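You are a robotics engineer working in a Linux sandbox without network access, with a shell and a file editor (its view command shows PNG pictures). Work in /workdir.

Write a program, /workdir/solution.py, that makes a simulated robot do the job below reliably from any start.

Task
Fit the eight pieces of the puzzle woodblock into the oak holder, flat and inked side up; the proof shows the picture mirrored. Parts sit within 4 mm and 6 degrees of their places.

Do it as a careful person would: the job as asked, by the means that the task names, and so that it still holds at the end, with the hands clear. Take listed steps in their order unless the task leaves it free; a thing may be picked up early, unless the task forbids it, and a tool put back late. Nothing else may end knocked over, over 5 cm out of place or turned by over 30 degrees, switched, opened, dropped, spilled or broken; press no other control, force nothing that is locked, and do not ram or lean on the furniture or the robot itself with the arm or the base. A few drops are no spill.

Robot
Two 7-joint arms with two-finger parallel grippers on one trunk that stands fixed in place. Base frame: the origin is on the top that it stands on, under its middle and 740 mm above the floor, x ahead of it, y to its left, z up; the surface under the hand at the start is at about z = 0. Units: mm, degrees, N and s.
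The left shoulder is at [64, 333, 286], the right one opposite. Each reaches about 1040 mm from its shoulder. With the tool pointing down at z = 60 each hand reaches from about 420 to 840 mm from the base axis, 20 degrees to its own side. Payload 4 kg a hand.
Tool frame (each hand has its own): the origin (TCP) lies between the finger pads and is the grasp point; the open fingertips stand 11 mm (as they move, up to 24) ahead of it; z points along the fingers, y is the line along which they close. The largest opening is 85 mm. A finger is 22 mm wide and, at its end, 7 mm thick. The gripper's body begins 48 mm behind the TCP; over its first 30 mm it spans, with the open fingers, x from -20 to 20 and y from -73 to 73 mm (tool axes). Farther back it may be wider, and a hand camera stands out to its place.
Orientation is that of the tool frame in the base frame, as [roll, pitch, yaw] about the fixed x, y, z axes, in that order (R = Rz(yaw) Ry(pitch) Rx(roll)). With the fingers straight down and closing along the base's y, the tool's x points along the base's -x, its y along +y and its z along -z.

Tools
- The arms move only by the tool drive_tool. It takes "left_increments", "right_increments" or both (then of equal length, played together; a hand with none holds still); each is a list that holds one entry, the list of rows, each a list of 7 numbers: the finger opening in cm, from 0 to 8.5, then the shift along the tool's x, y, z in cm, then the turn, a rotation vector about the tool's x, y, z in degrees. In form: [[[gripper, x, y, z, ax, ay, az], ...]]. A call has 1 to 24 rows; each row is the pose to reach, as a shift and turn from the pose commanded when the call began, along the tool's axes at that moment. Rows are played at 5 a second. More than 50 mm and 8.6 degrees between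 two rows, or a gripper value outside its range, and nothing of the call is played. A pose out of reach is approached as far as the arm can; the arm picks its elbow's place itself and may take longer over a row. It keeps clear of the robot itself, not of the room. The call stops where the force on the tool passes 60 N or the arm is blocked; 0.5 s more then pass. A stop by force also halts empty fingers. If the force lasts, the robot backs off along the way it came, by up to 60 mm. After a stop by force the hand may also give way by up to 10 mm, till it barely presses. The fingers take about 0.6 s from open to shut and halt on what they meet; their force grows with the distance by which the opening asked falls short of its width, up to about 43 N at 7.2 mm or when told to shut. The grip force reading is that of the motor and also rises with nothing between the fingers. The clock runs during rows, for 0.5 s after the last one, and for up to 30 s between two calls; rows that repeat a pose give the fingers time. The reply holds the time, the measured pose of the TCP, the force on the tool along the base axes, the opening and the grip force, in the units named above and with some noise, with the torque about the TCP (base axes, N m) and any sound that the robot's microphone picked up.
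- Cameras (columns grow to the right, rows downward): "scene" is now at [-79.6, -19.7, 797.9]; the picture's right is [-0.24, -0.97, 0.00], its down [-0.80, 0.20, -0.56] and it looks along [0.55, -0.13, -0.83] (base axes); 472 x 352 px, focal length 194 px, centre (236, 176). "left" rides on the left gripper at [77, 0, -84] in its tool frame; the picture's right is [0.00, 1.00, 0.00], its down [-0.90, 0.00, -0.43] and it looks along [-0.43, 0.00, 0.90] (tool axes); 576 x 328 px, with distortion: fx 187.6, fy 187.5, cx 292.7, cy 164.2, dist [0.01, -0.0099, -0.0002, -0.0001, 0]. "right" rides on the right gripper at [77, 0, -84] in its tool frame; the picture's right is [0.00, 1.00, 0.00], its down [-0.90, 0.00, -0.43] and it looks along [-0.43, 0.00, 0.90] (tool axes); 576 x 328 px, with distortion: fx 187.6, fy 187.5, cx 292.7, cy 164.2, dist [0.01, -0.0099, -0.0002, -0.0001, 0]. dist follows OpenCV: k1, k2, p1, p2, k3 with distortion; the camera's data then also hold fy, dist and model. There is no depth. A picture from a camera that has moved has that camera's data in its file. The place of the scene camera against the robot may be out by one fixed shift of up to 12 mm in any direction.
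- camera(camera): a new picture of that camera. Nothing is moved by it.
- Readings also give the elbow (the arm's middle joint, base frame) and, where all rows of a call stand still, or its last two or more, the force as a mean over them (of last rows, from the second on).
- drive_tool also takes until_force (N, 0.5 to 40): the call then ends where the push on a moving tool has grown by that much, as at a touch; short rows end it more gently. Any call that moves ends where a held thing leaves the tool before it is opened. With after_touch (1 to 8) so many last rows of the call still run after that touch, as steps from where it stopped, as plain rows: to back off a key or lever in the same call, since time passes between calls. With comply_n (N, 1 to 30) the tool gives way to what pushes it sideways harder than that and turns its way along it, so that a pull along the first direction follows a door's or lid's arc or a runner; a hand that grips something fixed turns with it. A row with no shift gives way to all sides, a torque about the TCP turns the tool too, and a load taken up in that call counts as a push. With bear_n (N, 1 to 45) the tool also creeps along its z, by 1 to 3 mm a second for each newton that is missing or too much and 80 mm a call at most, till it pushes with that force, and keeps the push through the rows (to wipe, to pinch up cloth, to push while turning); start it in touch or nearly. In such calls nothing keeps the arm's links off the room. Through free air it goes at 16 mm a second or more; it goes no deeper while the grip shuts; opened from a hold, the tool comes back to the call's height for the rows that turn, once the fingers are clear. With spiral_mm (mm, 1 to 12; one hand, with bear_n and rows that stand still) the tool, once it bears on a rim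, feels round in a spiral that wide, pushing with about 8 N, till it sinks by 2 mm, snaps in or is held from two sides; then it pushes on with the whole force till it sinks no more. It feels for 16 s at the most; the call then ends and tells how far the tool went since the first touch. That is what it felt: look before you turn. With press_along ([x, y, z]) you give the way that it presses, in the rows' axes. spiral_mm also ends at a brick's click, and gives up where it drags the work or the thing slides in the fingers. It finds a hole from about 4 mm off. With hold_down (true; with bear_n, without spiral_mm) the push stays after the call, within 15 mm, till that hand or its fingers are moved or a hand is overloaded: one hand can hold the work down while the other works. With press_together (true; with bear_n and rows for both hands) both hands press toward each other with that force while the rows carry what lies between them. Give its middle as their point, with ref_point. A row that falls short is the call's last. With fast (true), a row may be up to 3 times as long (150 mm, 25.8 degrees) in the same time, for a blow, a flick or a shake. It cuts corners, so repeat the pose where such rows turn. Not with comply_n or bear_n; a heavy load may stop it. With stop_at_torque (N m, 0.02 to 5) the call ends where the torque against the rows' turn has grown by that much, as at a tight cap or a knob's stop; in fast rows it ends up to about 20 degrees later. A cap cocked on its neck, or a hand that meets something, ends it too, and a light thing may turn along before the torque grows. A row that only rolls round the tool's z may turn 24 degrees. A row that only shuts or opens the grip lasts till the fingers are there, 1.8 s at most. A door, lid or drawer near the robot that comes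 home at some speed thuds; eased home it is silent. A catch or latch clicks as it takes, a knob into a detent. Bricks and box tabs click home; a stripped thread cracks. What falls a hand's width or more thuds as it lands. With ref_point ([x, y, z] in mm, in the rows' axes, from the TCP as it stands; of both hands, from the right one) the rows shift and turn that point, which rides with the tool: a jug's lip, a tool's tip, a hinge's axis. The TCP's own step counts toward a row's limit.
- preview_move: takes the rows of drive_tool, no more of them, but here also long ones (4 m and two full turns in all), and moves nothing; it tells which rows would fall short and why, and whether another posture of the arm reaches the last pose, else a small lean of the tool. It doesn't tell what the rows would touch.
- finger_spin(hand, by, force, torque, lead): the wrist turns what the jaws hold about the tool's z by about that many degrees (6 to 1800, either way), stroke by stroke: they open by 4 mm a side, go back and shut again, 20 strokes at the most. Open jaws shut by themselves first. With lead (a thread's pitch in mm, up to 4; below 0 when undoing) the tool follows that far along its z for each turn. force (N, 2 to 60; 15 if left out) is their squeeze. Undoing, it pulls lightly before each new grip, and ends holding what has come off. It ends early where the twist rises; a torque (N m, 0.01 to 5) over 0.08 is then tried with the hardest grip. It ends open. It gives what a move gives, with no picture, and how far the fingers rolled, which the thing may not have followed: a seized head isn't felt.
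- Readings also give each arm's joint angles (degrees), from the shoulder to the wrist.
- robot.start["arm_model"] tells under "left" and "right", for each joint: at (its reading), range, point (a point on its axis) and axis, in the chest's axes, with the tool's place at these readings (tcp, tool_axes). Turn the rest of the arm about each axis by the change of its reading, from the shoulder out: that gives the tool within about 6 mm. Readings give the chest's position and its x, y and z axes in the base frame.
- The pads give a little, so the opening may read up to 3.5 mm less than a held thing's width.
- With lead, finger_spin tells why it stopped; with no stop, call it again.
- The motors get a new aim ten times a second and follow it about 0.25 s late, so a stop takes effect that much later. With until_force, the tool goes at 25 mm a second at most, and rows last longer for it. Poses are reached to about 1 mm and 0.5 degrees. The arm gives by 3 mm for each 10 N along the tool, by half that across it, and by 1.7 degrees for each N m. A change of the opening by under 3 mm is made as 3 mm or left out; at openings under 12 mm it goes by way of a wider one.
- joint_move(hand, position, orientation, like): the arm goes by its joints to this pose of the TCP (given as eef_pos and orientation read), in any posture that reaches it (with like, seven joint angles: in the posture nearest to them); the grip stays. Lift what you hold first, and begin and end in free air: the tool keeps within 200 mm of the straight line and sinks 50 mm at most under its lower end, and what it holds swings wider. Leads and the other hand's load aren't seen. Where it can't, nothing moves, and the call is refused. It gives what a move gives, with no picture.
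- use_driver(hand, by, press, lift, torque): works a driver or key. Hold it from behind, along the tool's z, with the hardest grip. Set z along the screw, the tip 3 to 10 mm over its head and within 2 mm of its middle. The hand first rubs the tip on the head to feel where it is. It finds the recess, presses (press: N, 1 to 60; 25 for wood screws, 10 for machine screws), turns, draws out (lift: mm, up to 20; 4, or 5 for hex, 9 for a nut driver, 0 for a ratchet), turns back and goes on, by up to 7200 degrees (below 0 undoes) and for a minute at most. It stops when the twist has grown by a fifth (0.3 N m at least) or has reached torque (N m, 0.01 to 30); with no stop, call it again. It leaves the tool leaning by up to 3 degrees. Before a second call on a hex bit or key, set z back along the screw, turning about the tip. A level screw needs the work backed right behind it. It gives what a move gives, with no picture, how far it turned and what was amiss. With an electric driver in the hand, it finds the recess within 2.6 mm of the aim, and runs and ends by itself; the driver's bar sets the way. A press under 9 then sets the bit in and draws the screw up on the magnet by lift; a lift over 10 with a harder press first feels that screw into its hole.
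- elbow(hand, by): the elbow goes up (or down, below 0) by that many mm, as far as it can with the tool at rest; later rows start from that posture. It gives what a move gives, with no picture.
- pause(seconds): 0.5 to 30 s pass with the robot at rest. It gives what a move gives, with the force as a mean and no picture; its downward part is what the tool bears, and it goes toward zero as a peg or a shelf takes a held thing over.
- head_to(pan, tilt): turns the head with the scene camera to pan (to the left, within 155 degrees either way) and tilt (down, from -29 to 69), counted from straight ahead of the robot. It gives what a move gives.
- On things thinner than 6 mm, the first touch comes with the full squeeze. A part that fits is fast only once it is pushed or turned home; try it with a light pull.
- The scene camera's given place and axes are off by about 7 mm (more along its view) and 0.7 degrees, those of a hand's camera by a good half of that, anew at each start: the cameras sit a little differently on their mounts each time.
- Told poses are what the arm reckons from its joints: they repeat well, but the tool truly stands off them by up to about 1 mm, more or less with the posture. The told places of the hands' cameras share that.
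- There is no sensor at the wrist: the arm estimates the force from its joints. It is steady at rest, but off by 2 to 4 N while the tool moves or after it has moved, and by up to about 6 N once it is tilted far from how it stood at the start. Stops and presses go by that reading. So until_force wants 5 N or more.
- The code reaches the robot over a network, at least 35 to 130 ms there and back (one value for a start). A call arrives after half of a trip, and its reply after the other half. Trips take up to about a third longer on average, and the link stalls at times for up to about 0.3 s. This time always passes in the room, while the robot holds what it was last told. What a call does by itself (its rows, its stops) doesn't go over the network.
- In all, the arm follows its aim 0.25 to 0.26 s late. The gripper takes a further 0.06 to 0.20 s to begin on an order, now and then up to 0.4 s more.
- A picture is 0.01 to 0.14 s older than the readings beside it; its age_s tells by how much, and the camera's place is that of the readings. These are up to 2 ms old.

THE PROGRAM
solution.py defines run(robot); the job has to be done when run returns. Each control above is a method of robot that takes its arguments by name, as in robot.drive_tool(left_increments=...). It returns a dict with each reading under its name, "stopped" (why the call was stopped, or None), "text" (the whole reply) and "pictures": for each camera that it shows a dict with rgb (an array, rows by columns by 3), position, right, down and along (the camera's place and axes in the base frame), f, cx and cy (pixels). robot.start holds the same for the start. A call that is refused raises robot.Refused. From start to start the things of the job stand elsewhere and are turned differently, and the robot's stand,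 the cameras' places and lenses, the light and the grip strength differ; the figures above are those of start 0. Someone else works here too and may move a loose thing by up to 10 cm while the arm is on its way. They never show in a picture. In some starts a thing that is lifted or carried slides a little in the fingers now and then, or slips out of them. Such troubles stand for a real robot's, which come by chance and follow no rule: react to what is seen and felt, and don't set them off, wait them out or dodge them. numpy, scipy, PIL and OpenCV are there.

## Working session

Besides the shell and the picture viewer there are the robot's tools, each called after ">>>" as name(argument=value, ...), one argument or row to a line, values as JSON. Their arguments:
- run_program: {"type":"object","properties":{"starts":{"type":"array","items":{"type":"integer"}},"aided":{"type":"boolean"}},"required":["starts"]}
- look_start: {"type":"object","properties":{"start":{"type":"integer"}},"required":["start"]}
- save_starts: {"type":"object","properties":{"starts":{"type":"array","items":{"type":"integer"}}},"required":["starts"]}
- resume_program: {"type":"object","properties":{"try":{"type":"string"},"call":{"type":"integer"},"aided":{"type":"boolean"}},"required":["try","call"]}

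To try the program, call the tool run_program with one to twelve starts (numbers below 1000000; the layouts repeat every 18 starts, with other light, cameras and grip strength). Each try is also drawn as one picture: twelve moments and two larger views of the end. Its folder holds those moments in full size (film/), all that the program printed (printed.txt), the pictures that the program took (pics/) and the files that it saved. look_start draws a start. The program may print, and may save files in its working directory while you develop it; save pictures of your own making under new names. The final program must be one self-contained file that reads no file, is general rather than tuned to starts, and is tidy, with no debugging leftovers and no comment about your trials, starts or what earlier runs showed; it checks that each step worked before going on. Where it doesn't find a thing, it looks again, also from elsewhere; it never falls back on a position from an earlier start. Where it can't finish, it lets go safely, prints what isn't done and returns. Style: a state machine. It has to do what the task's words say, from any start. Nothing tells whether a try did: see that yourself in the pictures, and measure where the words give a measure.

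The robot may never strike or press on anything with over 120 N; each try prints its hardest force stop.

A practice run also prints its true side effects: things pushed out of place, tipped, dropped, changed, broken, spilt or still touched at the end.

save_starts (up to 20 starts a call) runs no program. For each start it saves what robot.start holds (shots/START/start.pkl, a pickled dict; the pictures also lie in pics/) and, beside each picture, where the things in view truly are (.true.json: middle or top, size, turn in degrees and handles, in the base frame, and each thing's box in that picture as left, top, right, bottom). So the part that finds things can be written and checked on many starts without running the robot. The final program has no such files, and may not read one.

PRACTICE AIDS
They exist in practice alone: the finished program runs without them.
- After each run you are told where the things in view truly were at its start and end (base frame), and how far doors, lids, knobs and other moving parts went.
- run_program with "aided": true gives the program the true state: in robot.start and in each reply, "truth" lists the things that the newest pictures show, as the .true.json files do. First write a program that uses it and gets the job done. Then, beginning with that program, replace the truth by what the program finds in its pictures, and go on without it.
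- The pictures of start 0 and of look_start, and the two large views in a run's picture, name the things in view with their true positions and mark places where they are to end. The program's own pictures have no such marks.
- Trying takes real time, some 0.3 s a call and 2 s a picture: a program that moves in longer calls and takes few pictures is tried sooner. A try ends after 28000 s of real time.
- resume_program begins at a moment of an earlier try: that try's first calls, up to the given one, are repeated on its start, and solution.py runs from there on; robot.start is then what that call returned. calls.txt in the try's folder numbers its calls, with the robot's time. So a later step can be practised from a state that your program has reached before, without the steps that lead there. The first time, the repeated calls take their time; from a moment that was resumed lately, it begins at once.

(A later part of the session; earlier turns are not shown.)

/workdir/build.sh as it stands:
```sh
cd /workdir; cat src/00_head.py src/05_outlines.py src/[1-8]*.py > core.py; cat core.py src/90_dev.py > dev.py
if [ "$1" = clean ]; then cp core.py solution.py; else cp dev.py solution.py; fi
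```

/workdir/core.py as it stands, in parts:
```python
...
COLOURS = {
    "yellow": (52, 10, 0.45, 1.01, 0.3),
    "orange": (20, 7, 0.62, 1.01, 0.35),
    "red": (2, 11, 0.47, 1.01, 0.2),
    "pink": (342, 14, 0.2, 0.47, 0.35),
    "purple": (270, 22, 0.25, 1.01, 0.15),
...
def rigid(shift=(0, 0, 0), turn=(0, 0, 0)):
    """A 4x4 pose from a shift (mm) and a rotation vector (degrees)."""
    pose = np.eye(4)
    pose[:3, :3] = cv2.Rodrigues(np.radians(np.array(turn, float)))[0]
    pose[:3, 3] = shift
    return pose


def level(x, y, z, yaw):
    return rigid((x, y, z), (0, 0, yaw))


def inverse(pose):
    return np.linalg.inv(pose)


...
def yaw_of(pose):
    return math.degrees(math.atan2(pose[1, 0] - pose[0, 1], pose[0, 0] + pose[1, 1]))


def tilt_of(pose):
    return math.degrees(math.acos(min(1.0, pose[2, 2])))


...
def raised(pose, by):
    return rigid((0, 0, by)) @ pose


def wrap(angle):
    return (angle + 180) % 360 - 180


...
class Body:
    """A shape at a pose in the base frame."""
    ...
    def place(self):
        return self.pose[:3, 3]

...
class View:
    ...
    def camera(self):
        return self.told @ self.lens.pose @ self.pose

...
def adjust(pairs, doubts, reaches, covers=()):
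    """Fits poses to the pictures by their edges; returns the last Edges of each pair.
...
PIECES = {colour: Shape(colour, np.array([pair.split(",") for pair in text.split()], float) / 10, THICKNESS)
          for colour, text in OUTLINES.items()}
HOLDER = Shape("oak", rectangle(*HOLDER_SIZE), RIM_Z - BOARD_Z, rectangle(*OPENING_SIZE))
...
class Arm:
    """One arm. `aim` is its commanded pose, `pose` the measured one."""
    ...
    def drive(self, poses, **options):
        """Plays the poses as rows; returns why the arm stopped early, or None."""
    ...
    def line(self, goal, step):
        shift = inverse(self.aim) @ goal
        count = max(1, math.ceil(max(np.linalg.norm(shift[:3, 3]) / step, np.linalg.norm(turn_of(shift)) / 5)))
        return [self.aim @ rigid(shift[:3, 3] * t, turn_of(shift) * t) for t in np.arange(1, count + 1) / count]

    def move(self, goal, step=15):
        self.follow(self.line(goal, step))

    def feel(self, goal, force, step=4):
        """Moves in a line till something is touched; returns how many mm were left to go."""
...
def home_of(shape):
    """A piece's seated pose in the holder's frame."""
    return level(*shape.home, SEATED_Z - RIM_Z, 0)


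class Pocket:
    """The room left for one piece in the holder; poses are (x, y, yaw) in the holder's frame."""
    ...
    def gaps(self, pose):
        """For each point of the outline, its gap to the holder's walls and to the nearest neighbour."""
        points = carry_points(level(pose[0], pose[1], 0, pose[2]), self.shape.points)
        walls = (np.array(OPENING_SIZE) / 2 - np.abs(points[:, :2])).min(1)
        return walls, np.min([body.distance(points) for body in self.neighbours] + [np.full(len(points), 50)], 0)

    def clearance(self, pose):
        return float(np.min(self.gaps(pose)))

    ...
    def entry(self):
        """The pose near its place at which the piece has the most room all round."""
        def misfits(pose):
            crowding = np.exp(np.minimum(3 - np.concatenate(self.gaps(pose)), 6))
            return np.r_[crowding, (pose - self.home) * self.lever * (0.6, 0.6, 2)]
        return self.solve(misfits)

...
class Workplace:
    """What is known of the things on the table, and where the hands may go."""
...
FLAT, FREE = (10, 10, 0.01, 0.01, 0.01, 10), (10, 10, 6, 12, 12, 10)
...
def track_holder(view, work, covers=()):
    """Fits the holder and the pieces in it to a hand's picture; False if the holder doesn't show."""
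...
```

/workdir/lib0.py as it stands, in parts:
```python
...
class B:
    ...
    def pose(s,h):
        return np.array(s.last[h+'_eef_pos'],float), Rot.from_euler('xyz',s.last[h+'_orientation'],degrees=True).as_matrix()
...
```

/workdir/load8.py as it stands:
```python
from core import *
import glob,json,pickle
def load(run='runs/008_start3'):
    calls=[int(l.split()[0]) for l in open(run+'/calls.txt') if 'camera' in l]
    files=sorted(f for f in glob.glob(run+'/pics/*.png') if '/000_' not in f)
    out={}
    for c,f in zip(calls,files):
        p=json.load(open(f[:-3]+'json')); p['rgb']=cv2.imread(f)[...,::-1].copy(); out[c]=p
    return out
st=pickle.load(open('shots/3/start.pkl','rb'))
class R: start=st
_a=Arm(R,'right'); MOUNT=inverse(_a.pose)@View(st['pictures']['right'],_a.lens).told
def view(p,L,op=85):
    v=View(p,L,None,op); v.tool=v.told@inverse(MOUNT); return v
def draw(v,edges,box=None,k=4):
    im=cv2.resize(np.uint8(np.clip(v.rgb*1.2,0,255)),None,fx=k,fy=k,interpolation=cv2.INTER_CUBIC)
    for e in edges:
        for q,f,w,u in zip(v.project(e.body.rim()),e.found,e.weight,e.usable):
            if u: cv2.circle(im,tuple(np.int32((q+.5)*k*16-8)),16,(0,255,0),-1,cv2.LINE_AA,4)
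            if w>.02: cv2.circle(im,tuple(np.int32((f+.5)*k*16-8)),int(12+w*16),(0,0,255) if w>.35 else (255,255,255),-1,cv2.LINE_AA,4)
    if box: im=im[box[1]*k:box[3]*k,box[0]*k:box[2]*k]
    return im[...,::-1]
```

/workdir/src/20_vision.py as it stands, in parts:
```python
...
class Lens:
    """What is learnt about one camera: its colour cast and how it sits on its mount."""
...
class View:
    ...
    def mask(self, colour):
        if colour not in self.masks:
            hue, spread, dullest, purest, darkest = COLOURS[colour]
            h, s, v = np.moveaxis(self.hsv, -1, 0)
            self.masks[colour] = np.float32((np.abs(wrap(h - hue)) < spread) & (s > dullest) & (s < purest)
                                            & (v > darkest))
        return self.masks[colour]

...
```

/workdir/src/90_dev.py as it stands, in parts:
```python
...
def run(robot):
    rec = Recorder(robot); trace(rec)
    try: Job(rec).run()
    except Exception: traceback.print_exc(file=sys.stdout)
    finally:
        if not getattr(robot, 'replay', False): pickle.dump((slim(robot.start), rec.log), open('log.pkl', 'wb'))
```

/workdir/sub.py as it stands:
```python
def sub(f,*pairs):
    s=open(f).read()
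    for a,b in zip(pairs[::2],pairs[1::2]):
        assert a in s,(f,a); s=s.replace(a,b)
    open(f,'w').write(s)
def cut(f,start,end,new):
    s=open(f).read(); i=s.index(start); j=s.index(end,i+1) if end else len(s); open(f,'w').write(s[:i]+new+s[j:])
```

View /workdir/v/o1.png

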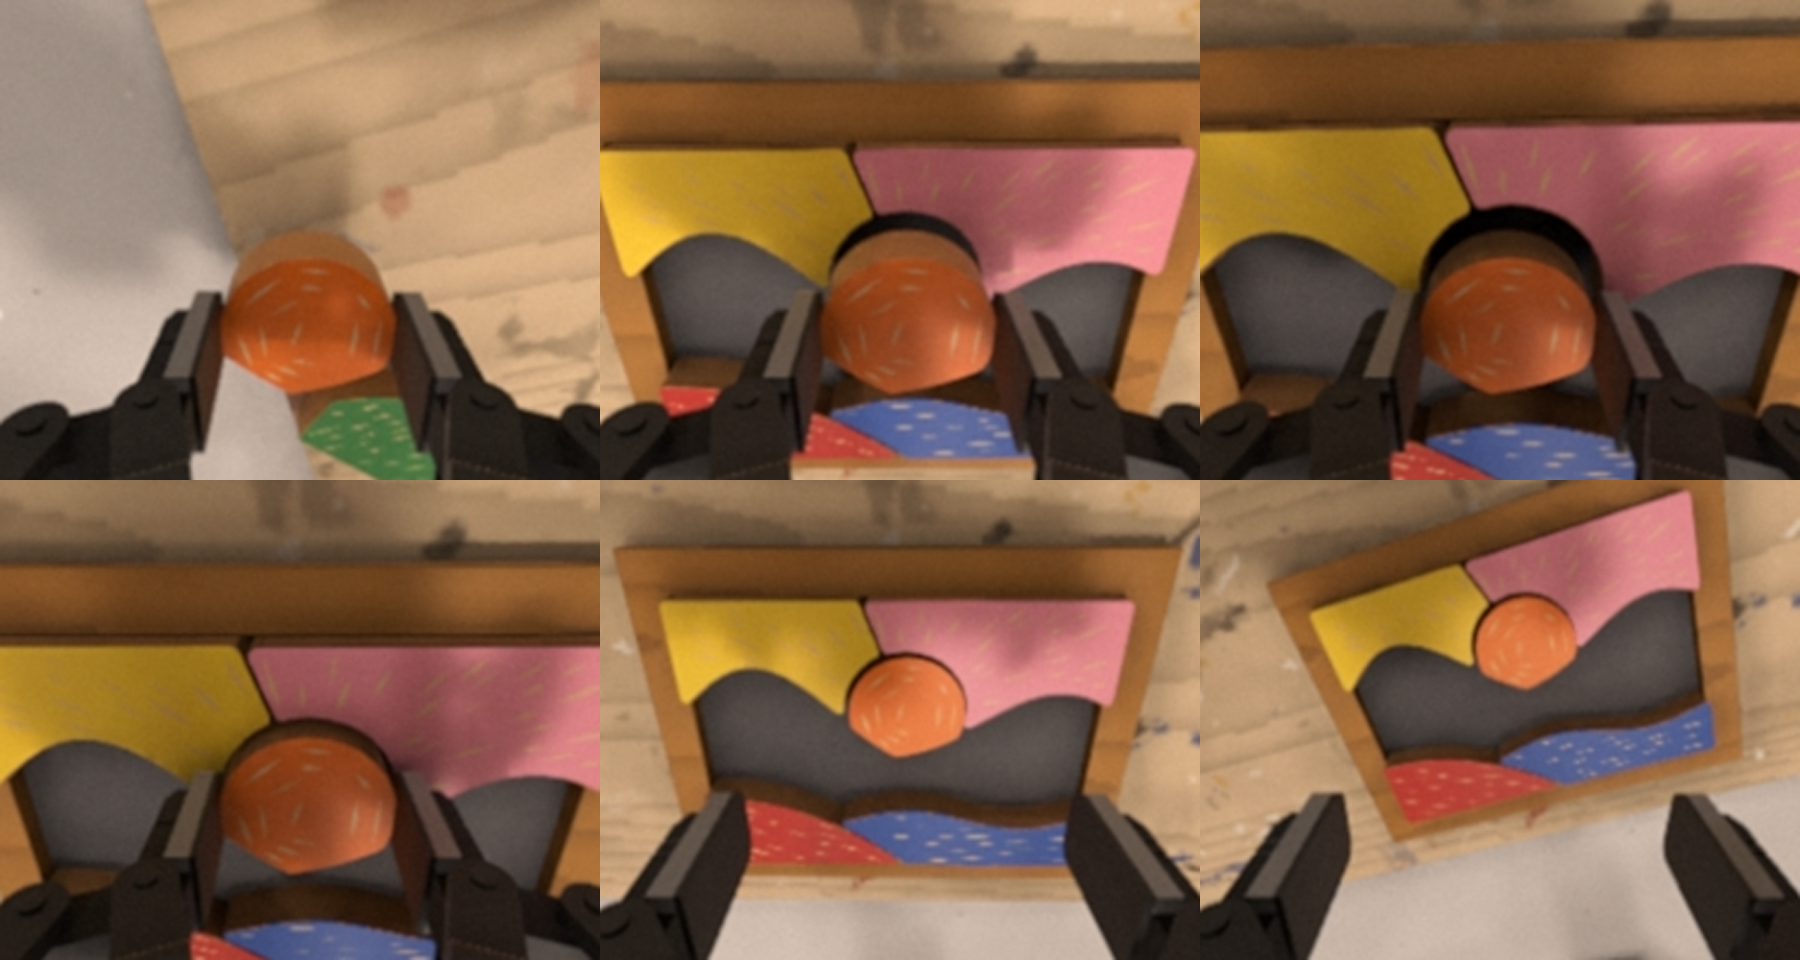

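```bash
cd /workdir; cat > t1.py <<'E'
from load8 import *
import sys
np.set_printoptions(precision=2,suppress=True,linewidth=200)
P=load('runs/009_start3')
L=Lens(st['pictures']['left']['rgb']); print(L.white)
ims=[]
for c in (146,148,156,163,167,169):
    v=view(P[c],L)
    h=v.hsv[60:260,170:420]
    hh=np.uint8(np.clip((wrap(h[...,0])-0)/40*255,0,255)); ss=np.uint8(np.clip((h[...,1]-.3)/.7*255,0,255))
    row=np.hstack([np.uint8(np.clip(v.rgb[60:260,170:420,::-1],0,255)),cv2.applyColorMap(hh,cv2.COLORMAP_JET),cv2.applyColorMap(ss,cv2.COLORMAP_JET),np.uint8(255*v.mask('orange')[60:260,170:420,None].repeat(3,2))])
    ims.append(row)
    if c in(148,167):
        for y in range(115,225,4): print(c,y,v.rgb[y,297].round(),v.hsv[y,297])
bar=cv2.applyColorMap(np.uint8(np.tile(np.linspace(0,255,1000),(12,1))),cv2.COLORMAP_JET)
cv2.imwrite('v/o1.png',cv2.resize(np.vstack(ims+[bar]),None,fx=1.3,fy=1.3))
E
OMP_NUM_THREADS=1 python t1.py
```

```text
[1.11 1.   0.91]
148 115 [84. 58. 29.] [31.73  0.67  0.33]
148 119 [86. 59. 33.] [28.64  0.62  0.34]
148 123 [132.  79.  82.] [356.9    0.4    0.51]
148 127 [135.  78.  88.] [349.73   0.42   0.53]
148 131 [134.  77.  87.] [350.03   0.42   0.53]
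148 135 [135.  79.  88.] [350.69   0.42   0.53]
148 139 [132.  78.  84.] [353.42   0.41   0.52]
148 143 [126.  73.  81.] [351.8    0.42   0.5 ]
148 147 [101.  63.  67.] [354.01   0.38   0.38]
148 151 [19. 17. 16.] [12.61  0.13  0.08]
148 155 [57. 38. 26.] [24.42  0.54  0.22]
148 159 [117.  76.  45.] [26.15  0.61  0.46]
148 163 [121.  81.  47.] [27.33  0.61  0.47]
148 167 [141.  85.  48.] [24.2   0.67  0.55]
148 171 [142.  75.  34.] [22.98  0.76  0.56]
148 175 [140.  68.  26.] [22.12  0.81  0.55]
148 179 [142.  90.  55.] [23.76  0.63  0.56]
148 183 [137.  68.  30.] [21.6   0.78  0.54]
148 187 [137.  68.  31.] [21.12  0.77  0.54]
148 191 [137.  70.  34.] [20.97  0.75  0.54]
148 195 [133.  70.  35.] [21.02  0.73  0.52]
148 199 [130.  68.  36.] [20.2   0.72  0.51]
148 203 [135.  71.  38.] [20.13  0.71  0.53]
148 207 [133.  69.  37.] [19.96  0.72  0.53]
148 211 [137.  81.  50.] [21.15  0.64  0.54]
148 215 [141.  75.  43.] [19.6   0.7   0.55]
148 219 [145.  76.  43.] [19.58  0.7   0.57]
148 223 [90. 50. 26.] [21.73  0.68  0.36]
167 115 [157.  98. 111.] [347.19   0.38   0.61]
167 119 [161. 100. 114.] [346.75   0.38   0.63]
167 123 [165. 106. 117.] [348.67   0.35   0.65]
167 127 [168. 110. 120.] [350.01   0.34   0.66]
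167 131 [120.  77.  78.] [359.64   0.37   0.47]
167 135 [169.  99.  57.] [21.96  0.67  0.65]
167 139 [176.  96.  50.] [22.03  0.71  0.69]
167 143 [185. 114.  71.] [22.68  0.63  0.72]
167 147 [187. 103.  56.] [21.37  0.7   0.74]
167 151 [195. 111.  64.] [21.6   0.67  0.77]
167 155 [198. 117.  69.] [22.21  0.64  0.78]
167 159 [207. 122.  75.] [21.61  0.64  0.81]
167 163 [210. 129.  81.] [22.62  0.62  0.82]
167 167 [209. 129.  80.] [22.69  0.62  0.82]
167 171 [210. 127.  78.] [22.29  0.63  0.82]
167 175 [112.  78.  64.] [18.15  0.42  0.45]
167 179 [71. 70. 73.] [262.19   0.04   0.28]
167 183 [69. 68. 70.] [268.54   0.03   0.27]
167 187 [55. 53. 53.] [6.52 0.05 0.21]
167 191 [56. 39. 23.] [28.51  0.58  0.22]
167 195 [60. 41. 27.] [24.52  0.51  0.24]
167 199 [ 83.  96. 146.] [227.9    0.42   0.56]
167 203 [ 75.  96. 160.] [225.4    0.53   0.63]
167 207 [ 95. 111. 162.] [225.75   0.42   0.64]
167 211 [ 74.  93. 158.] [225.98   0.53   0.62]
167 215 [ 74.  96. 161.] [224.76   0.54   0.63]
167 219 [104.  95. 122.] [263.     0.2    0.47]
167 223 [145. 109.  68.] [31.52  0.53  0.57]
```

View /workdir/v/o1.png

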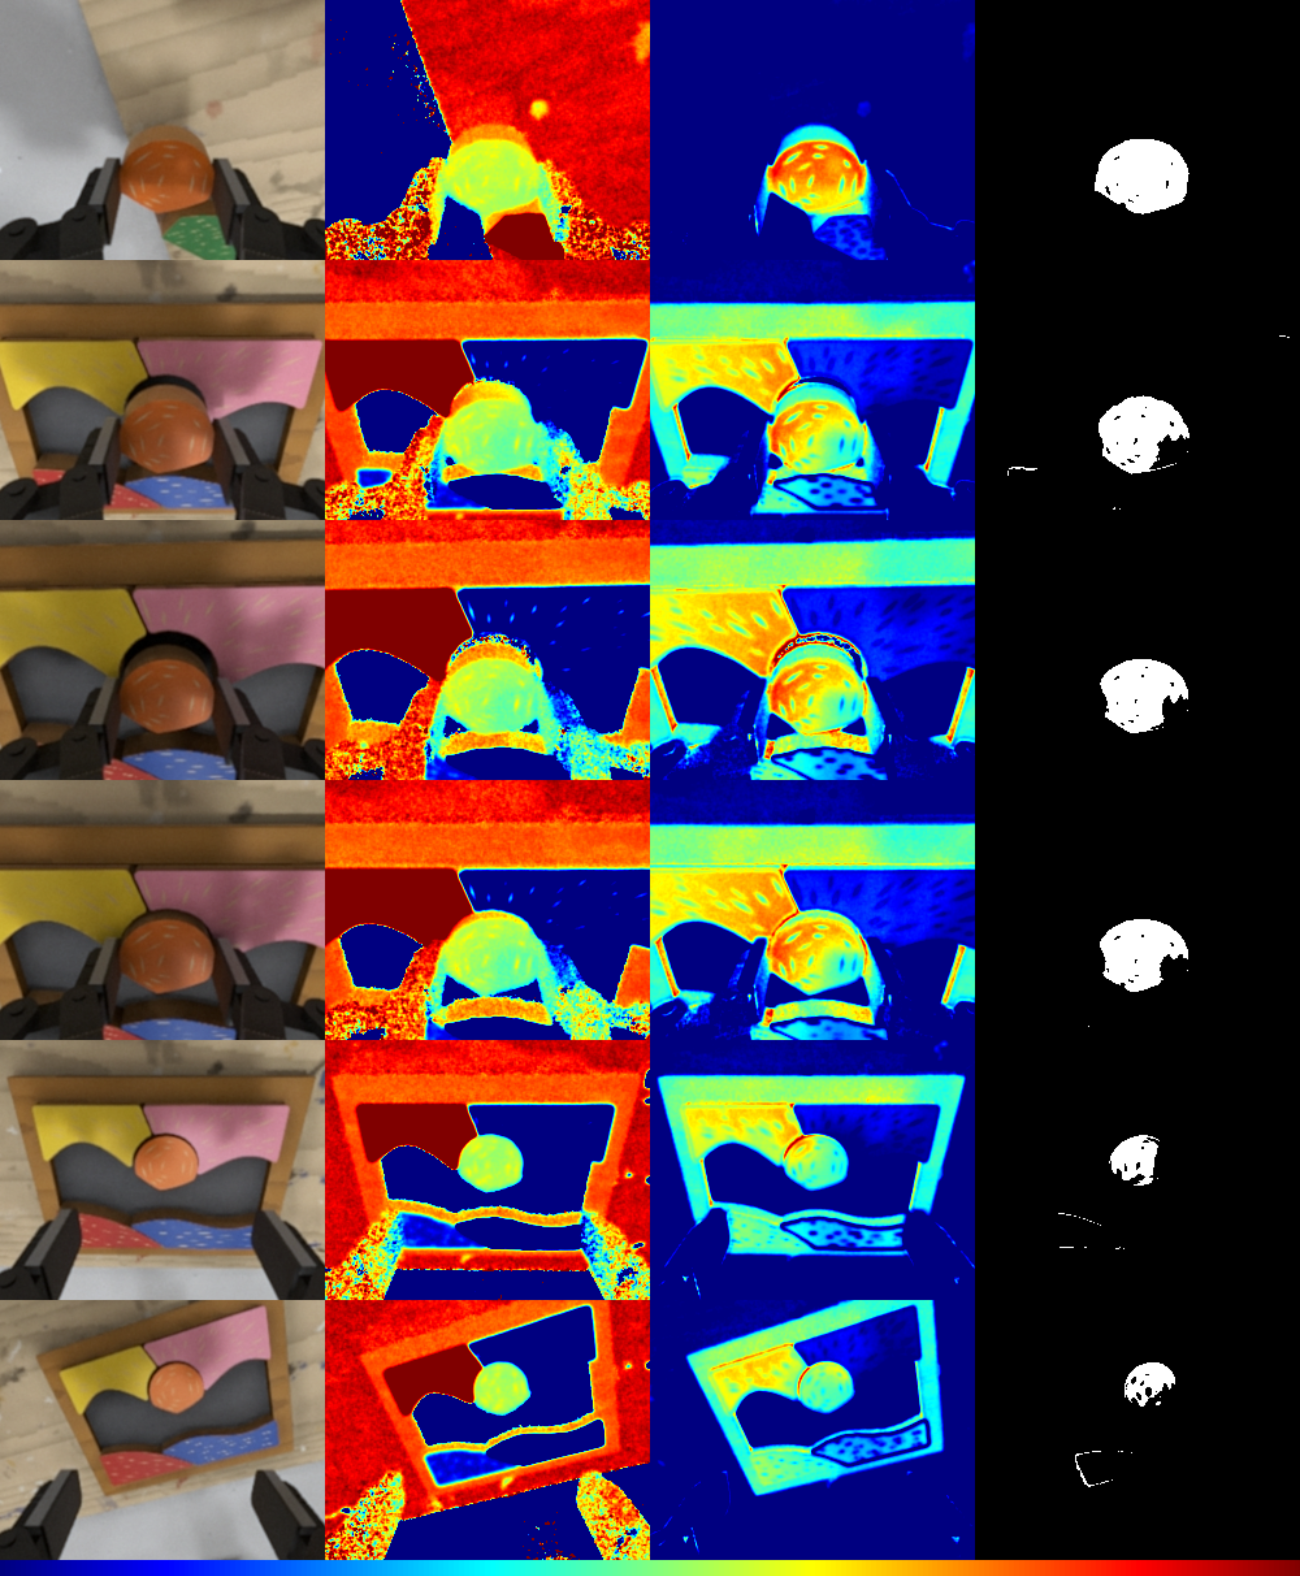

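```bash
cd /workdir; cut -c1-200 runs/009_start0/printed.txt | grep -v "see_held\|best_fit orange" | head -60; grep -n "^[A-Z_]* [a-z]*:" runs/009_start0/printed.txt | cut -d: -f2- | uniq -c;  cut -c1-200 runs/009_start0/printed.txt | grep -A32 "INSERT green" | grep -v "see_held\|best_fit o"
```

```text
#0 t=0 SURVEY None 
#5 t=14 CHOOSE None 
#5 t=14 FIND red 
      #13 observe yellow(344.5 -81.4 27.0 yaw 114.6 tilt 0.0) blue(557.7 -506.1 27.0 yaw 41.7 tilt 0.0) teal(431.9 -61.0 27.0 yaw -44.6 tilt 0.0) purple(639.4 -546.4 27.0 yaw 76.9 tilt 0.0)
      #13 observe blue(557.8 -505.9 27.0 yaw 41.7 tilt 0.0) teal(432.0 -61.1 27.0 yaw -44.7 tilt 0.0) purple(639.5 -546.4 27.0 yaw 77.3 tilt 0.0)
      #13 calibrate right [ 2.04 -0.47  5.05] [-0.35 -0.22 -0.09] holder (515.7 -317.7 23.0 yaw -44.9 tilt 0.0)
      #15 observe blue(558.2 -504.7 27.0 yaw 41.6 tilt 0.0) pink(700.4 -354.8 27.0 yaw 61.9 tilt 0.0) red(784.5 -527.2 27.0 yaw -123.8 tilt 0.0) purple(639.8 -545.1 27.0 yaw 76.9 tilt 0.0)
#15 t=29 FIND red right
#15 t=29 PICK red right
      #15 best_grasp cost 18.4 right lean -10 roll 6 w 39.5 at [-16.1    1.32] fits False twist -104
      #17 best_fit purple n1 r5 merit 0.81 (638.5 -545.4 26.9 yaw 76.9 tilt 0.2)
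      #17 best_fit purple n3 r12 merit 0.81 (638.4 -545.3 26.8 yaw 77.0 tilt 0.4)
      #17 best_fit purple n4 r12 merit 0.83 (637.5 -544.2 25.3 yaw 77.4 tilt 1.4)
      #17 observe pink(698.4 -354.9 27.0 yaw 62.1 tilt 0.0) red(783.1 -527.6 27.0 yaw -124.0 tilt 0.0) purple(638.6 -545.5 27.0 yaw 76.8 tilt 0.0)
      #19 feel left 0.0 z 39.5
      #20 best_fit red n1 r6 merit 0.54 (783.3 -527.8 29.3 yaw -124.0 tilt 1.3)
      #20 best_fit red n5 r20 merit 0.54 (783.0 -528.1 30.1 yaw -123.9 tilt 1.7)
PICK red: the piece has moved
#20 t=34 RECOVER red right
#21 t=35 CHOOSE red right
#21 t=35 FIND red right
      #23 observe blue(557.8 -504.9 27.0 yaw 41.5 tilt 0.0) pink(699.7 -355.8 27.0 yaw 61.8 tilt 0.0) red(783.5 -527.7 27.0 yaw -123.9 tilt 0.0) purple(639.3 -545.5 27.0 yaw 76.9 tilt 0.0)
#23 t=37 FIND red right
#23 t=37 PICK red right
      #23 best_grasp cost 18.3 right lean -10 roll 6 w 39.5 at [-16.1    1.32] fits False twist -104
      #25 observe pink(698.5 -354.8 27.0 yaw 62.2 tilt 0.0) red(783.5 -527.6 27.0 yaw -124.0 tilt 0.0) purple(637.3 -543.7 24.8 yaw 77.9 tilt 2.5)
      #27 feel left 0.0 z 40.2
      #28 best_fit red n1 r6 merit 0.56 (782.9 -527.9 28.9 yaw -124.0 tilt 1.5)
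      #28 best_fit red n5 r20 merit 0.56 (782.7 -528.2 29.5 yaw -123.9 tilt 1.8)
PICK red: the piece has moved
#28 t=42 RECOVER red right
#29 t=43 CHOOSE red right
#29 t=43 FIND red right
      #31 observe blue(557.8 -505.0 27.0 yaw 41.5 tilt 0.0) pink(699.7 -355.8 27.0 yaw 62.0 tilt 0.0) red(783.4 -527.8 27.0 yaw -123.8 tilt 0.0) purple(639.3 -545.5 27.0 yaw 76.9 tilt 0.0)
#31 t=44 FIND red right
#31 t=44 PICK red right
      #31 best_grasp cost 18.3 right lean -10 roll 6 w 39.5 at [-16.1    1.32] fits False twist -104
      #33 best_fit purple n1 r5 merit 0.79 (638.5 -545.7 26.7 yaw 76.8 tilt 0.2)
      #33 best_fit purple n3 r12 merit 0.79 (638.5 -545.6 26.6 yaw 76.8 tilt 0.2)
      #33 best_fit purple n4 r12 merit 0.83 (637.5 -544.6 25.2 yaw 77.2 tilt 1.2)
      #33 observe pink(698.5 -355.9 27.0 yaw 62.0 tilt 0.0) red(782.7 -528.1 27.0 yaw -124.1 tilt 0.0) purple(638.7 -545.8 27.0 yaw 76.7 tilt 0.0)
      #35 feel left 0.0 z 40.0
      #36 best_fit red n1 r6 merit 0.56 (782.7 -528.3 28.8 yaw -123.9 tilt 1.3)
      #36 best_fit red n5 r20 merit 0.56 (782.5 -528.5 28.9 yaw -124.0 tilt 1.4)
PICK red: the piece has moved
#36 t=49 RECOVER red right
#37 t=51 CHOOSE red right
#37 t=51 FIND red right
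      #39 observe blue(557.7 -505.1 27.0 yaw 41.5 tilt 0.0) pink(699.3 -356.5 27.0 yaw 61.9 tilt 0.0) red(782.6 -528.1 27.0 yaw -123.9 tilt 0.0) purple(638.9 -545.7 27.0 yaw 76.8 tilt 0.0)
#39 t=52 FIND red right
#39 t=52 PICK red right
      #39 best_grasp cost 18.2 right lean -10 roll 6 w 39.5 at [-16.1    1.32] fits False twist -104
      #41 observe pink(698.4 -354.1 27.0 yaw 62.0 tilt 0.0) red(783.5 -527.5 27.0 yaw -124.1 tilt 0.0) purple(638.2 -545.4 27.0 yaw 76.8 tilt 0.0)
      #43 feel left 0.0 z 40.3
      #44 best_fit red n1 r6 merit 0.55 (782.7 -528.2 28.5 yaw -123.9 tilt 1.3)
      #44 best_fit red n5 r20 merit 0.55 (782.5 -528.5 28.9 yaw -123.9 tilt 1.4)
PICK red: the piece has moved
#44 t=57 RECOVER red right
#45 t=58 CHOOSE red right
#45 t=58 FIND red right
      8 PICK red: the piece has moved
      1 INSERT orange: the piece is not seen in the fingers
      7 PICK orange: there is no way to grasp the piece
      1 INSERT green: the piece met a neighbour
      1 INSERT green: the right arm did not get there (it fell short)
      1 SET_ASIDE green: the right arm did not get there (it fell short)
      1 VERIFY green: the piece is not seated
      4 PICK green: there is no way to grasp the piece
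      1 INSERT purple: the piece does not go down
      8 INSERT teal: the pocket is too tight
#212 t=260 INSERT green right
      #213 see_over_holder at [ 0.42  0.21 -0.14] entry [ 2.86 -6.1   0.02] clear 0.55 of 3.54 bottom 42.7..42.8 holder (515.8 -317.8 23.0 yaw -44.9 tilt 0.0)
      #215 see_over_holder at [ 2.31 -5.82 -0.15] entry [ 2.87 -6.11  0.02] clear 3.27 of 3.54 bottom 38.3..38.4 holder (515.8 -317.9 23.0 yaw -44.9 tilt 0.0)
      #216 stop: stopped in row 4 (right hand): the force on the tool changed by as much as was asked; the 
      #216 feel left 4.3 z 64.4
INSERT green: the piece met a neighbour
#217 t=263 RECOVER green right
#220 t=265 SET_ASIDE green right
      #223 stop: stopped in row 11 (right hand): the force on the tool changed by as much as was asked; the
      #223 feel left 10.1 z 43.2
#226 t=274 CHOOSE green right
#226 t=274 FIND green right
#226 t=274 PICK green right
      #226 best_grasp cost 1.1 right lean 0 roll 0 w 45.2 at [-4.    4.55] fits True twist 50
      #228 best_fit teal n1 r5 merit 0.27 (431.5 -61.7 27.5 yaw -45.1 tilt 4.1)
      #228 observe green(410.4 -214.5 27.0 yaw -104.5 tilt 0.0) orange(531.7 -312.3 30.6 yaw -31.2 tilt 1.4)
      #230 feel left 0.0 z 42.1
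#234 t=282 CARRY green right
#235 t=284 INSERT green right
      #236 see_over_holder at [ 0.47 -1.18  0.09] entry [  2.66 -11.76  -0.56] clear -3.99 of 2.73 bottom 44.2..44.4 holder (516.1 -317.8 23.0 yaw -44.9 tilt 0.0)
      #238 see_over_holder at [  2.04 -11.21  -0.42] entry [  2.66 -11.61  -0.59] clear 2.81 of 2.72 bottom 37.1..37.5 holder (516.0 -317.8 23.0 yaw -44.9 tilt 0.0)
      #239 feel left 0.0 z 59.3
      #240 see_over_holder at [  2.36 -11.59  -0.58] entry [  2.69 -11.46  -0.59] clear 3.03 of 2.70 bottom 25.3..25.4 holder (515.9 -317.5 23.0 yaw -44.7 tilt 0.0)
      #241 feel left 0.0 z 47.7
      #242 see_over_holder at [  3.26 -11.39  -0.41] entry [  2.68 -11.27  -0.57] clear 2.38 of 2.75 bottom 13.9..14.1 holder (515.7 -317.6 23.0 yaw -44.8 tilt 0.0)
      #243 seat [-0.84 -4.25 -0.44]
INSERT green: the right arm did not get there (it fell short)
#244 t=292 RECOVER green right
#247 t=294 SET_ASIDE green right
SET_ASIDE green: the right arm did not get there (it fell short)
#248 t=297 RECOVER green right
#251 t=298 SET_ASIDE green right
      #254 stop: stopped in row 11 (right hand): the force on the tool changed by as much as was asked; the
      #254 feel left 10.9 z 42.3
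#257 t=306 CHOOSE green right
#257 t=306 FIND green right
#257 t=306 PICK green right
      #257 best_grasp cost 0.3 right lean 0 roll 0 w 45.2 at [-4.    4.55] fits True twist 56
      #259 best_fit teal n1 r5 merit 0.27 (431.7 -61.9 27.4 yaw -45.1 tilt 4.3)
      #259 observe green(409.4 -214.5 27.0 yaw -105.1 tilt 0.0) orange(534.4 -313.6 28.9 yaw -32.4 tilt 3.5)
      #261 feel left 0.0 z 41.8
#265 t=314 CARRY green right
#266 t=316 INSERT green right
      #267 see_over_holder at [-0.26 -1.93  0.24] entry [ 2.74 -8.05 -0.5 ] clear -0.24 of 2.94 bottom 43.1..43.2 holder (516.0 -317.4 23.0 yaw -45.0 tilt 0.0)
      #269 see_over_holder at [ 2.34 -8.45 -0.29] entry [ 2.73 -8.   -0.5 ] clear 3.26 of 2.94 bottom 38.5..38.7 holder (515.9 -317.5 23.0 yaw -44.9 tilt 0.0)
      #270 feel left 0.0 z 58.7
      #271 see_over_holder at [ 2.73 -8.33 -0.39] entry [ 2.76 -8.06 -0.48] clear 3.13 of 2.97 bottom 25.5..25.6 holder (515.9 -317.6 23.0 yaw -44.9 tilt 0.0)
      #272 stop: stopped in row 6 (right hand): the force on the tool changed by as much as was asked; the 
      #272 feel left 8.9 z 54.0
      #273 see_over_holder at [ 3.4  -7.78 -0.42] entry [ 2.77 -8.26 -0.45] clear 2.22 of 3.02 bottom 20.4..20.6 holder (516.0 -317.2 23.0 yaw -44.8 tilt 0.0)
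      #274 seat [-0.35 -1.77 -0.33]
      #276 see_over_holder at [-0.36 -1.98 -0.49] entry [ 2.78 -7.62 -0.42] clear 0.51 of 3.03 bottom 21.0..21.4 holder (515.5 -317.0 23.0 yaw -44.8 tilt 0.0)
      #276 seat [-0.35 -1.18 -0.25]
      #278 see_over_holder at [-0.36 -2.08 -0.53] entry [ 2.79 -7.77 -0.48] clear 0.51 of 3.07 bottom 21.1..21.4 holder (515.6 -317.1 23.0 yaw -44.8 tilt 0.0)
      #278 seat [-0.37 -1.29 -0.26]
      #280 see_over_holder at [-0.48 -1.41  0.12] entry [ 2.79 -7.53 -0.4 ] clear 0.16 of 3.05 bottom 21.4..21.8 holder (515.4 -317.2 23.0 yaw -44.9 tilt 0.0)
#283 t=330 VERIFY green right
      #284 in_place green False (2.4 -0.7 0.1 yaw -5.8 tilt 1.1) z 31.6..32.5
      #286 in_place green False (2.4 -0.7 0.1 yaw -5.8 tilt 1.4) z 31.5..32.7
VERIFY green: the piece is not seated
#286 t=334 RECOVER green right
#286 t=334 CHOOSE green right
#286 t=334 FIND green right
#286 t=334 PICK green right
```

```bash
cd /workdir; cat > show.py <<'E'
import sys
from load8 import *
P=load('runs/'+sys.argv[1]); box=[int(x) for x in sys.argv[2].split(',')]; k=float(sys.argv[3]); n=int(sys.argv[4])
ims=[]
for c in map(int,sys.argv[5:]):
    while c not in P: c+=1
    im=cv2.resize(P[c]['rgb'][box[1]:box[3],box[0]:box[2],::-1],None,fx=k,fy=k,interpolation=cv2.INTER_CUBIC)
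    cv2.putText(im,str(c),(5,22),0,.7,(255,255,255),2); ims.append(im)
while len(ims)%n: ims.append(ims[0]*0)
cv2.imwrite('v/show.png',np.vstack([np.hstack(ims[i:i+n]) for i in range(0,len(ims),n)]))
E
OMP_NUM_THREADS=1 python show.py 009_start0 120,40,470,280 1.5 3 20 215 242 246 273 276 280 284 286; sed -n 240,252p runs/009_start0/calls.txt; grep -n -B12 -A12 "INSERT orange: the" runs/009_start0/printed.txt | cut -c1-180
```

```text
240 286.7 s camera
241 288.8 s drive_tool
242 288.8 s camera
243 289.9 s drive_tool
244 291.9 s drive_tool
245 292.6 s drive_tool
246 294.1 s drive_tool
247 294.2 s camera
248 296.6 s drive_tool
249 297.4 s drive_tool
250 298.4 s drive_tool
251 298.4 s camera
252 299.4 s drive_tool
217-      #160 best_fit teal n1 r5 merit 0.39 (433.1 -63.5 27.6 yaw -45.2 tilt 1.8)
218-      #160 observe green(255.0 -141.3 27.0 yaw -67.0 tilt 0.0) orange(260.7 14.7 18.0 yaw 14.4 tilt 0.0)
219-      #162 feel left 0.0 z 32.4
220-      #163 best_fit orange n1 r6 merit 0.83 (260.6 14.6 18.7 yaw 14.3 tilt 0.6)
221-      #163 best_fit orange n5 r20 merit 0.83 (260.6 14.5 18.5 yaw 14.5 tilt 0.9)
222-      #166 best_fit orange n1 r6 merit 0.76 (260.7 15.7 64.2 yaw 13.8 tilt 1.5)
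223-      #166 best_fit orange n5 r20 merit 0.77 (260.4 16.6 65.5 yaw 12.5 tilt 2.4)
224-      #166 see_held vs plan [-0.56  2.1   3.22] [ 2.05  1.   -2.02] open 49.2
225-#166 t=199 CARRY orange right
226-#167 t=203 INSERT orange right
227-      #168 best_fit orange n1 r6 merit 0.48 (536.4 -305.5 62.3 yaw -45.6 tilt 1.2)
228-      #168 best_fit orange n5 r20 merit 0.46 (536.7 -305.3 62.8 yaw -45.5 tilt 1.1)
229:INSERT orange: the piece is not seen in the fingers
230-#168 t=203 RECOVER orange right
231-      #171 best_fit orange n1 r6 merit 0.47 (536.3 -305.2 62.4 yaw -45.3 tilt 1.0)
232-      #171 best_fit orange n5 r20 merit 0.46 (536.7 -304.7 63.2 yaw -45.4 tilt 1.5)
233-      #172 stop: stopped in row 5 (right hand): the force on the tool changed by as much as was asked; the 
234-      #172 feel left 35.9 z 63.9
235-      #173 stop: stopped in row 3 (right hand): the force on the tool changed by as much as was asked; the 
236-      #173 feel left 36.1 z 63.6
237-      #174 stop: stopped in row 3 (right hand): the force on the tool changed by as much as was asked; the 
238-      #174 feel left 35.7 z 63.2
239-#177 t=212 CHOOSE orange right
240-#177 t=212 FIND orange right
241-      #179 best_fit orange n12 r12 merit 0.81 (529.6 -309.4 31.2 yaw -32.5 tilt 1.7)
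```

View /workdir/v/show.png

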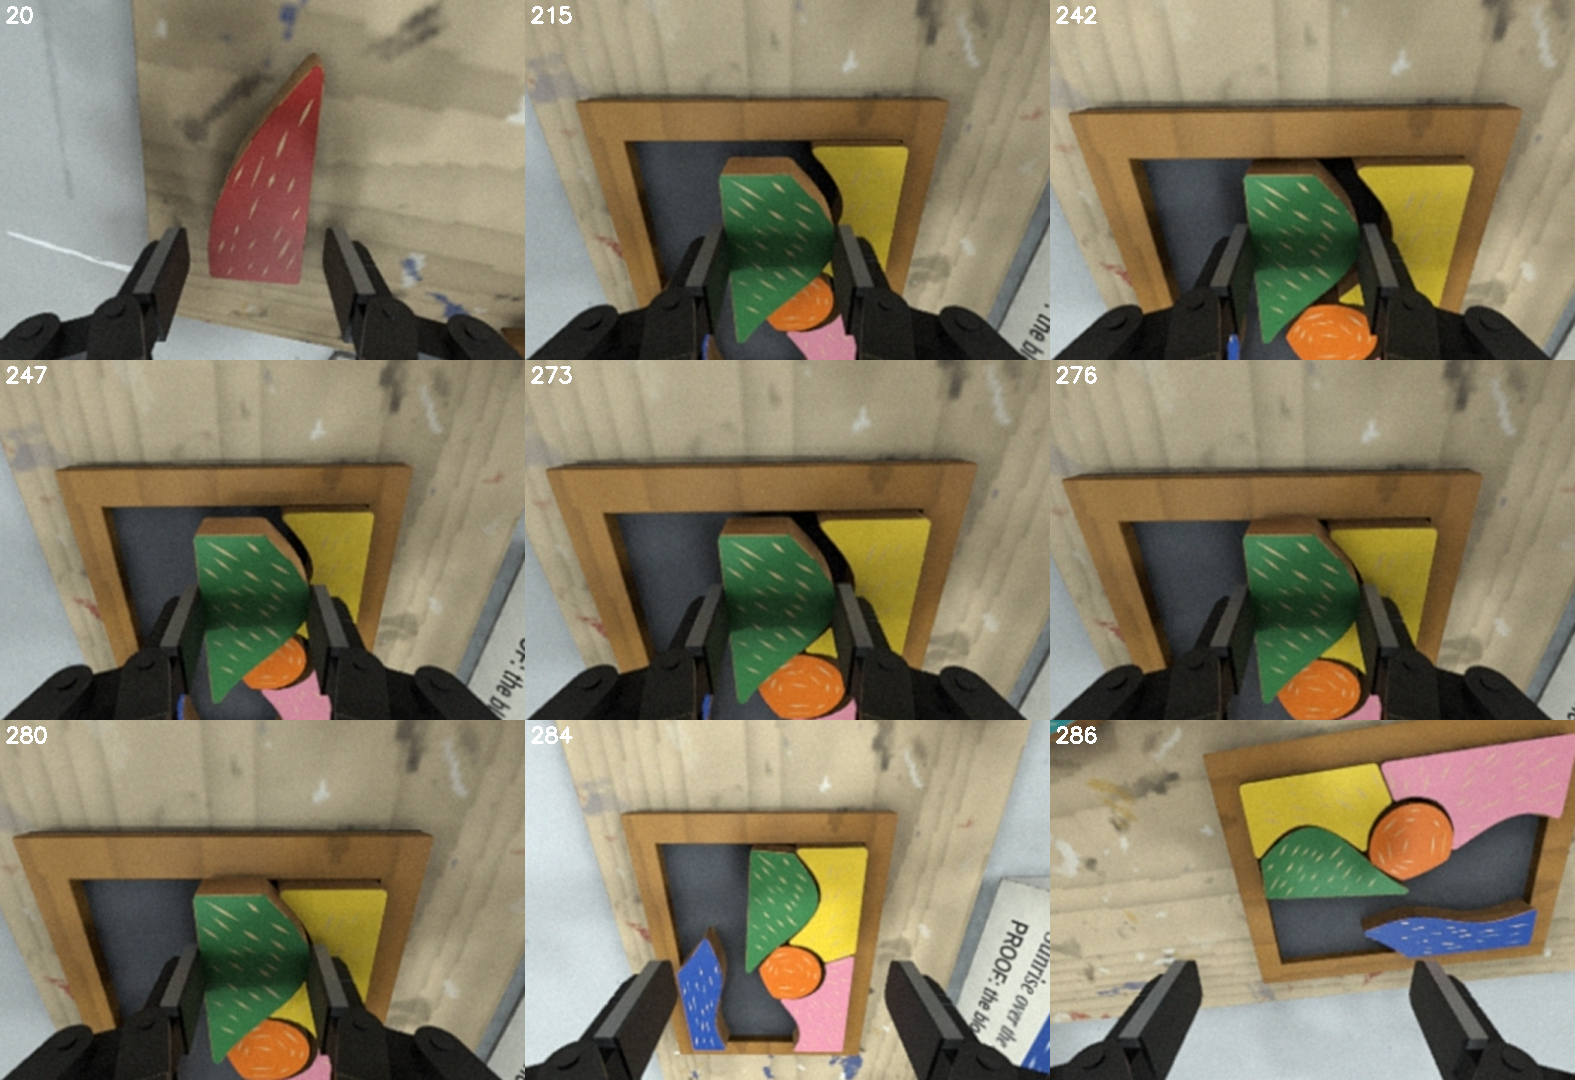

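```bash
cd /workdir; python - <<'E'
from sub import *
sub('src/90_dev.py',"if not getattr(robot, 'replay', False):","if type(robot).__name__ != 'Fake':")
E
sh build.sh; python - <<'E'
import pickle
st=pickle.load(open('/workdir/shots/3/start.pkl','rb'))
t=open('/workdir/core.py').read()+'''
MODEL=%r
import pickle
np.set_printoptions(precision=2, suppress=True, linewidth=200)
def P(p): return '(%%.1f %%.1f %%.1f yaw %%.1f tilt %%.1f)' %% (*p[:3, 3], yaw_of(p), tilt_of(p))
def run(robot):
    pic=robot.camera(camera='left')
    class R:
        start=dict(robot.start); start['arm_model']=MODEL; start['pictures']=pic['pictures']
        def __getattr__(s,n):
            def call(**k):
                r=getattr(robot,n)(**k)
                if n=='drive_tool': print('   ',r['left_eef_pos'],r['left_contact_force'],r['left_opening'],r['stopped'] and r['stopped'][:40])
                if n=='camera': print([(t['name'][:6],t.get('middle'),t.get('turn')) for t in r.get('truth',[]) if 'wood' in t['name'] or 'holder' in t['name']])
                return r
            return call
    arm=Arm(R(),'left'); arm.lens.pose=rigid([-3.48,4.34,-2.59],[-0.31,0.13,0.08]); arm.lens.calibrated=True; arm.lens.white=np.float32([1.11,1,.91])
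    COLOURS['orange']=(18,7,.45,1.01,.35)
    holder=Body(HOLDER,level(340.3,10.3,23,-90.2))
    work=Workplace([arm],holder,None,None)
    work.fitted={c:Body(s,holder.pose@home_of(s)) for c,s in PIECES.items() if c!='teal'}
    look=arm.aim.copy()
    def see():
        arm.grip=85.; arm.move(look); v=arm.look()
        for b in work.fitted.values(): adjust([(v,b)],{b:FLAT},(5,3,0),list(work.fitted.values()))
        track_holder(v,work); track_holder(v,work)
        print('holder',P(work.holder.pose))
        for c,b in work.fitted.items(): print('  ',c,P(inverse(work.holder.pose@home_of(b.shape))@b.pose))
        p=Pocket(PIECES['teal'],work.holder,list(work.fitted.values())); e=p.entry(); print('  teal',e-p.home,p.clearance(e),[g.min() for g in p.gaps(e)])
    look=raised(look,25); see()
    for c,way in (('purple',(0,7)),('green',(0,7)),('red',(0,-6)),('blue',(0,-6)),('purple',(0,-5)),('purple',(0,10))):
        b=work.fitted[c]; print(c,way)
        tool=look.copy(); tool[:3,3]=(*b.place[:2],32+24)
        arm.grip=0.; arm.move(raised(tool,25)); arm.move(raised(tool,6))
        print('left',arm.feel(raised(tool,-5),6,step=2))
        goal=rigid(work.holder.pose[:3,:3]@(*way,0))@arm.aim
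        arm.drive(arm.line(goal,2)+[goal,goal])
        arm.move(raised(arm.aim,15))
        see()
''' % st['arm_model']
open('/workdir/solution.py','w').write(t)
E
sed -n 272,277p runs/009_start3/calls.txt
```

```text
272 347.2 s camera
273 348.7 s drive_tool
274 350.1 s drive_tool
275 351.7 s drive_tool
276 351.7 s camera
277 354.5 s drive_tool
```

>>> resume_program(
  try="009_start3",
  call=275,
  aided=true,
)

```text
start 3: the program ran to its end; ended at 416 s after 45 calls; force stops 0; side effects: none; picture: runs/010_start3/film.png
truly, at the start (base frame, mm): orange woodblock piece middle [377.0, 373.0, 18.0], turned -104.0 degrees; yellow woodblock piece middle [350.0, 212.0, 18.0], turned -143.0 degrees; pink woodblock piece middle [416.0, -191.0, 18.0], turned -82.0 degrees; green woodblock piece middle [278.0, 350.0, 18.0], turned -140.0 degrees; purple woodblock piece middle [479.0, -289.0, 18.0], turned 11.0 degrees; teal woodblock piece middle [459.0, 259.0, 18.0], turned -90.0 degrees; blue woodblock piece middle [213.0, -302.0, 16.0], turned -15.0 degrees; red woodblock piece middle [340.0, -372.0, 18.0], turned -10.0 degrees; woodblock proof middle [600.0, -90.0, 120.0], turned -90.0 degrees; woodblock work board middle [360.0, 10.0, 5.0], turned -90.0 degrees; oak block holder middle [340.0, 10.0, 16.0], turned -90.0 degrees
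truly, at the end (base frame, mm): orange woodblock piece middle [362.0, 5.0, 23.0], turned -88.0 degrees; yellow woodblock piece middle [382.0, 58.0, 23.0], turned -90.0 degrees; pink woodblock piece middle [379.0, -29.0, 23.0], turned -90.0 degrees; green woodblock piece middle [355.0, 53.0, 23.0], turned -90.0 degrees; purple woodblock piece middle [344.0, -36.0, 23.0], turned -90.0 degrees; teal woodblock piece middle [459.0, 259.0, 18.0], turned -90.0 degrees; blue woodblock piece middle [292.0, -22.0, 23.0], turned -90.0 degrees; red woodblock piece middle [295.0, 55.0, 23.0], turned -90.0 degrees; oak block holder middle [340.0, 10.0, 16.0], turned -90.0 degrees; woodblock work board middle [360.0, 10.0, 5.0], turned -90.0 degrees; woodblock proof middle [600.0, -90.0, 120.0], turned -90.0 degrees
truly, parts that move: titanium white pail handle turns from -126 (shut) to 126 (open) degrees: 126 at the start, 126 to 126 on the way, 126 at the end
0)
   pink (-0.0 0.5 -0.0 yaw 0.1 tilt 0.0)
   orange (-0.1 0.1 0.0 yaw -1.4 tilt 0.0)
   green (-0.2 -0.3 -0.0 yaw -0.3 tilt 0.0)
   purple (0.3 -1.9 -0.0 yaw 0.3 tilt 0.0)
  teal [-0.01 -0.88 -0.38] -0.2602052390575409 [np.float64(0.975537156019854), np.float64(-0.2602052390575409)]
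purple (0, -5)
    [343.9, -47.8, 81.1] [0.5, 0.1, -2.0] 0.0 None
    [344.0, -47.7, 61.9] [0.7, -0.7, -2.9] 0.0 None
    [344.5, -48.1, 55.7] [-2.8, -0.3, -1.4] 0.0 stopped in row 5 (left hand): the force 
left 4.700000000000005
    [339.1, -47.6, 55.8] [-1.1, 1.6, -2.1] 0.0 None
    [339.4, -47.7, 70.3] [-1.8, 1.5, -2.9] 0.0 None
    [353.3, -54.2, 145.0] [0.4, 2.4, -2.6] 85.2 None
[('orange', None, None), ('yellow', None, None), ('pink w', None, None), ('green ', None, None), ('purple', None, None), ('teal w', None, None), ('blue w', None, None), ('red wo', None, None), ('oak bl', None, None), ('woodbl', None, None), ('woodbl', None, None)]
holder (341.1 9.7 23.0 yaw -90.3 tilt 0.0)
   red (-1.8 -0.4 0.0 yaw 0.3 tilt 0.0)
   blue (-0.4 -0.5 -0.0 yaw -0.1 tilt 0.0)
   yellow (-2.4 0.6 -0.0 yaw 0.5 tilt 0.0)
   pink (-0.6 0.6 -0.0 yaw -0.1 tilt 0.0)
   orange (-0.9 0.3 0.0 yaw -0.6 tilt 0.0)
   green (-0.9 -0.3 -0.0 yaw -0.3 tilt 0.0)
   purple (-0.8 -6.0 -0.0 yaw 0.4 tilt 0.0)
  teal [2.07 3.24 3.73] -12.233475685119629 [np.float64(-1.4335457823961804), np.float64(-12.233475685119629)]
purple (0, 10)
    [340.7, -45.8, 81.4] [-1.0, 0.3, -1.5] 0.0 None
    [340.2, -46.0, 61.7] [-0.9, 0.6, -1.9] 0.0 None
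    [340.4, -46.5, 55.7] [-1.1, 1.7, -0.7] 0.0 stopped in row 6 (left hand): the force 
left 4.7000000000000055
    [350.3, -46.0, 55.8] [-0.3, 0.5, -2.0] 0.0 None
    [349.9, -45.6, 70.6] [-0.5, 0.5, -2.3] 0.0 None
    [352.5, -54.6, 145.4] [-1.9, 0.9, -1.4] 85.2 None
[('orange', None, None), ('yellow', None, None), ('pink w', None, None), ('green ', None, None), ('purple', None, None), ('teal w', None, None), ('blue w', None, None), ('red wo', None, None), ('oak bl', None, None), ('woodbl', None, None), ('woodbl', None, None)]
holder (340.8 9.5 23.0 yaw -90.3 tilt 0.0)
   red (-1.3 -0.5 0.0 yaw 0.2 tilt 0.0)
   blue (-0.1 -0.5 -0.0 yaw -0.1 tilt 0.0)
   yellow (-2.2 0.6 -0.0 yaw 0.5 tilt 0.0)
   pink (-0.4 0.5 -0.0 yaw -0.1 tilt 0.0)
   orange (-0.7 0.3 0.0 yaw -0.5 tilt 0.0)
   green (-0.7 -0.3 -0.0 yaw -0.3 tilt 0.0)
   purple (-0.7 -6.0 -0.0 yaw 0.3 tilt 0.0)
  teal [-0.17 -2.9  -0.47] -2.2936205863952637 [np.float64(0.8487098032798883), np.float64(-2.2936205863952637)]
```

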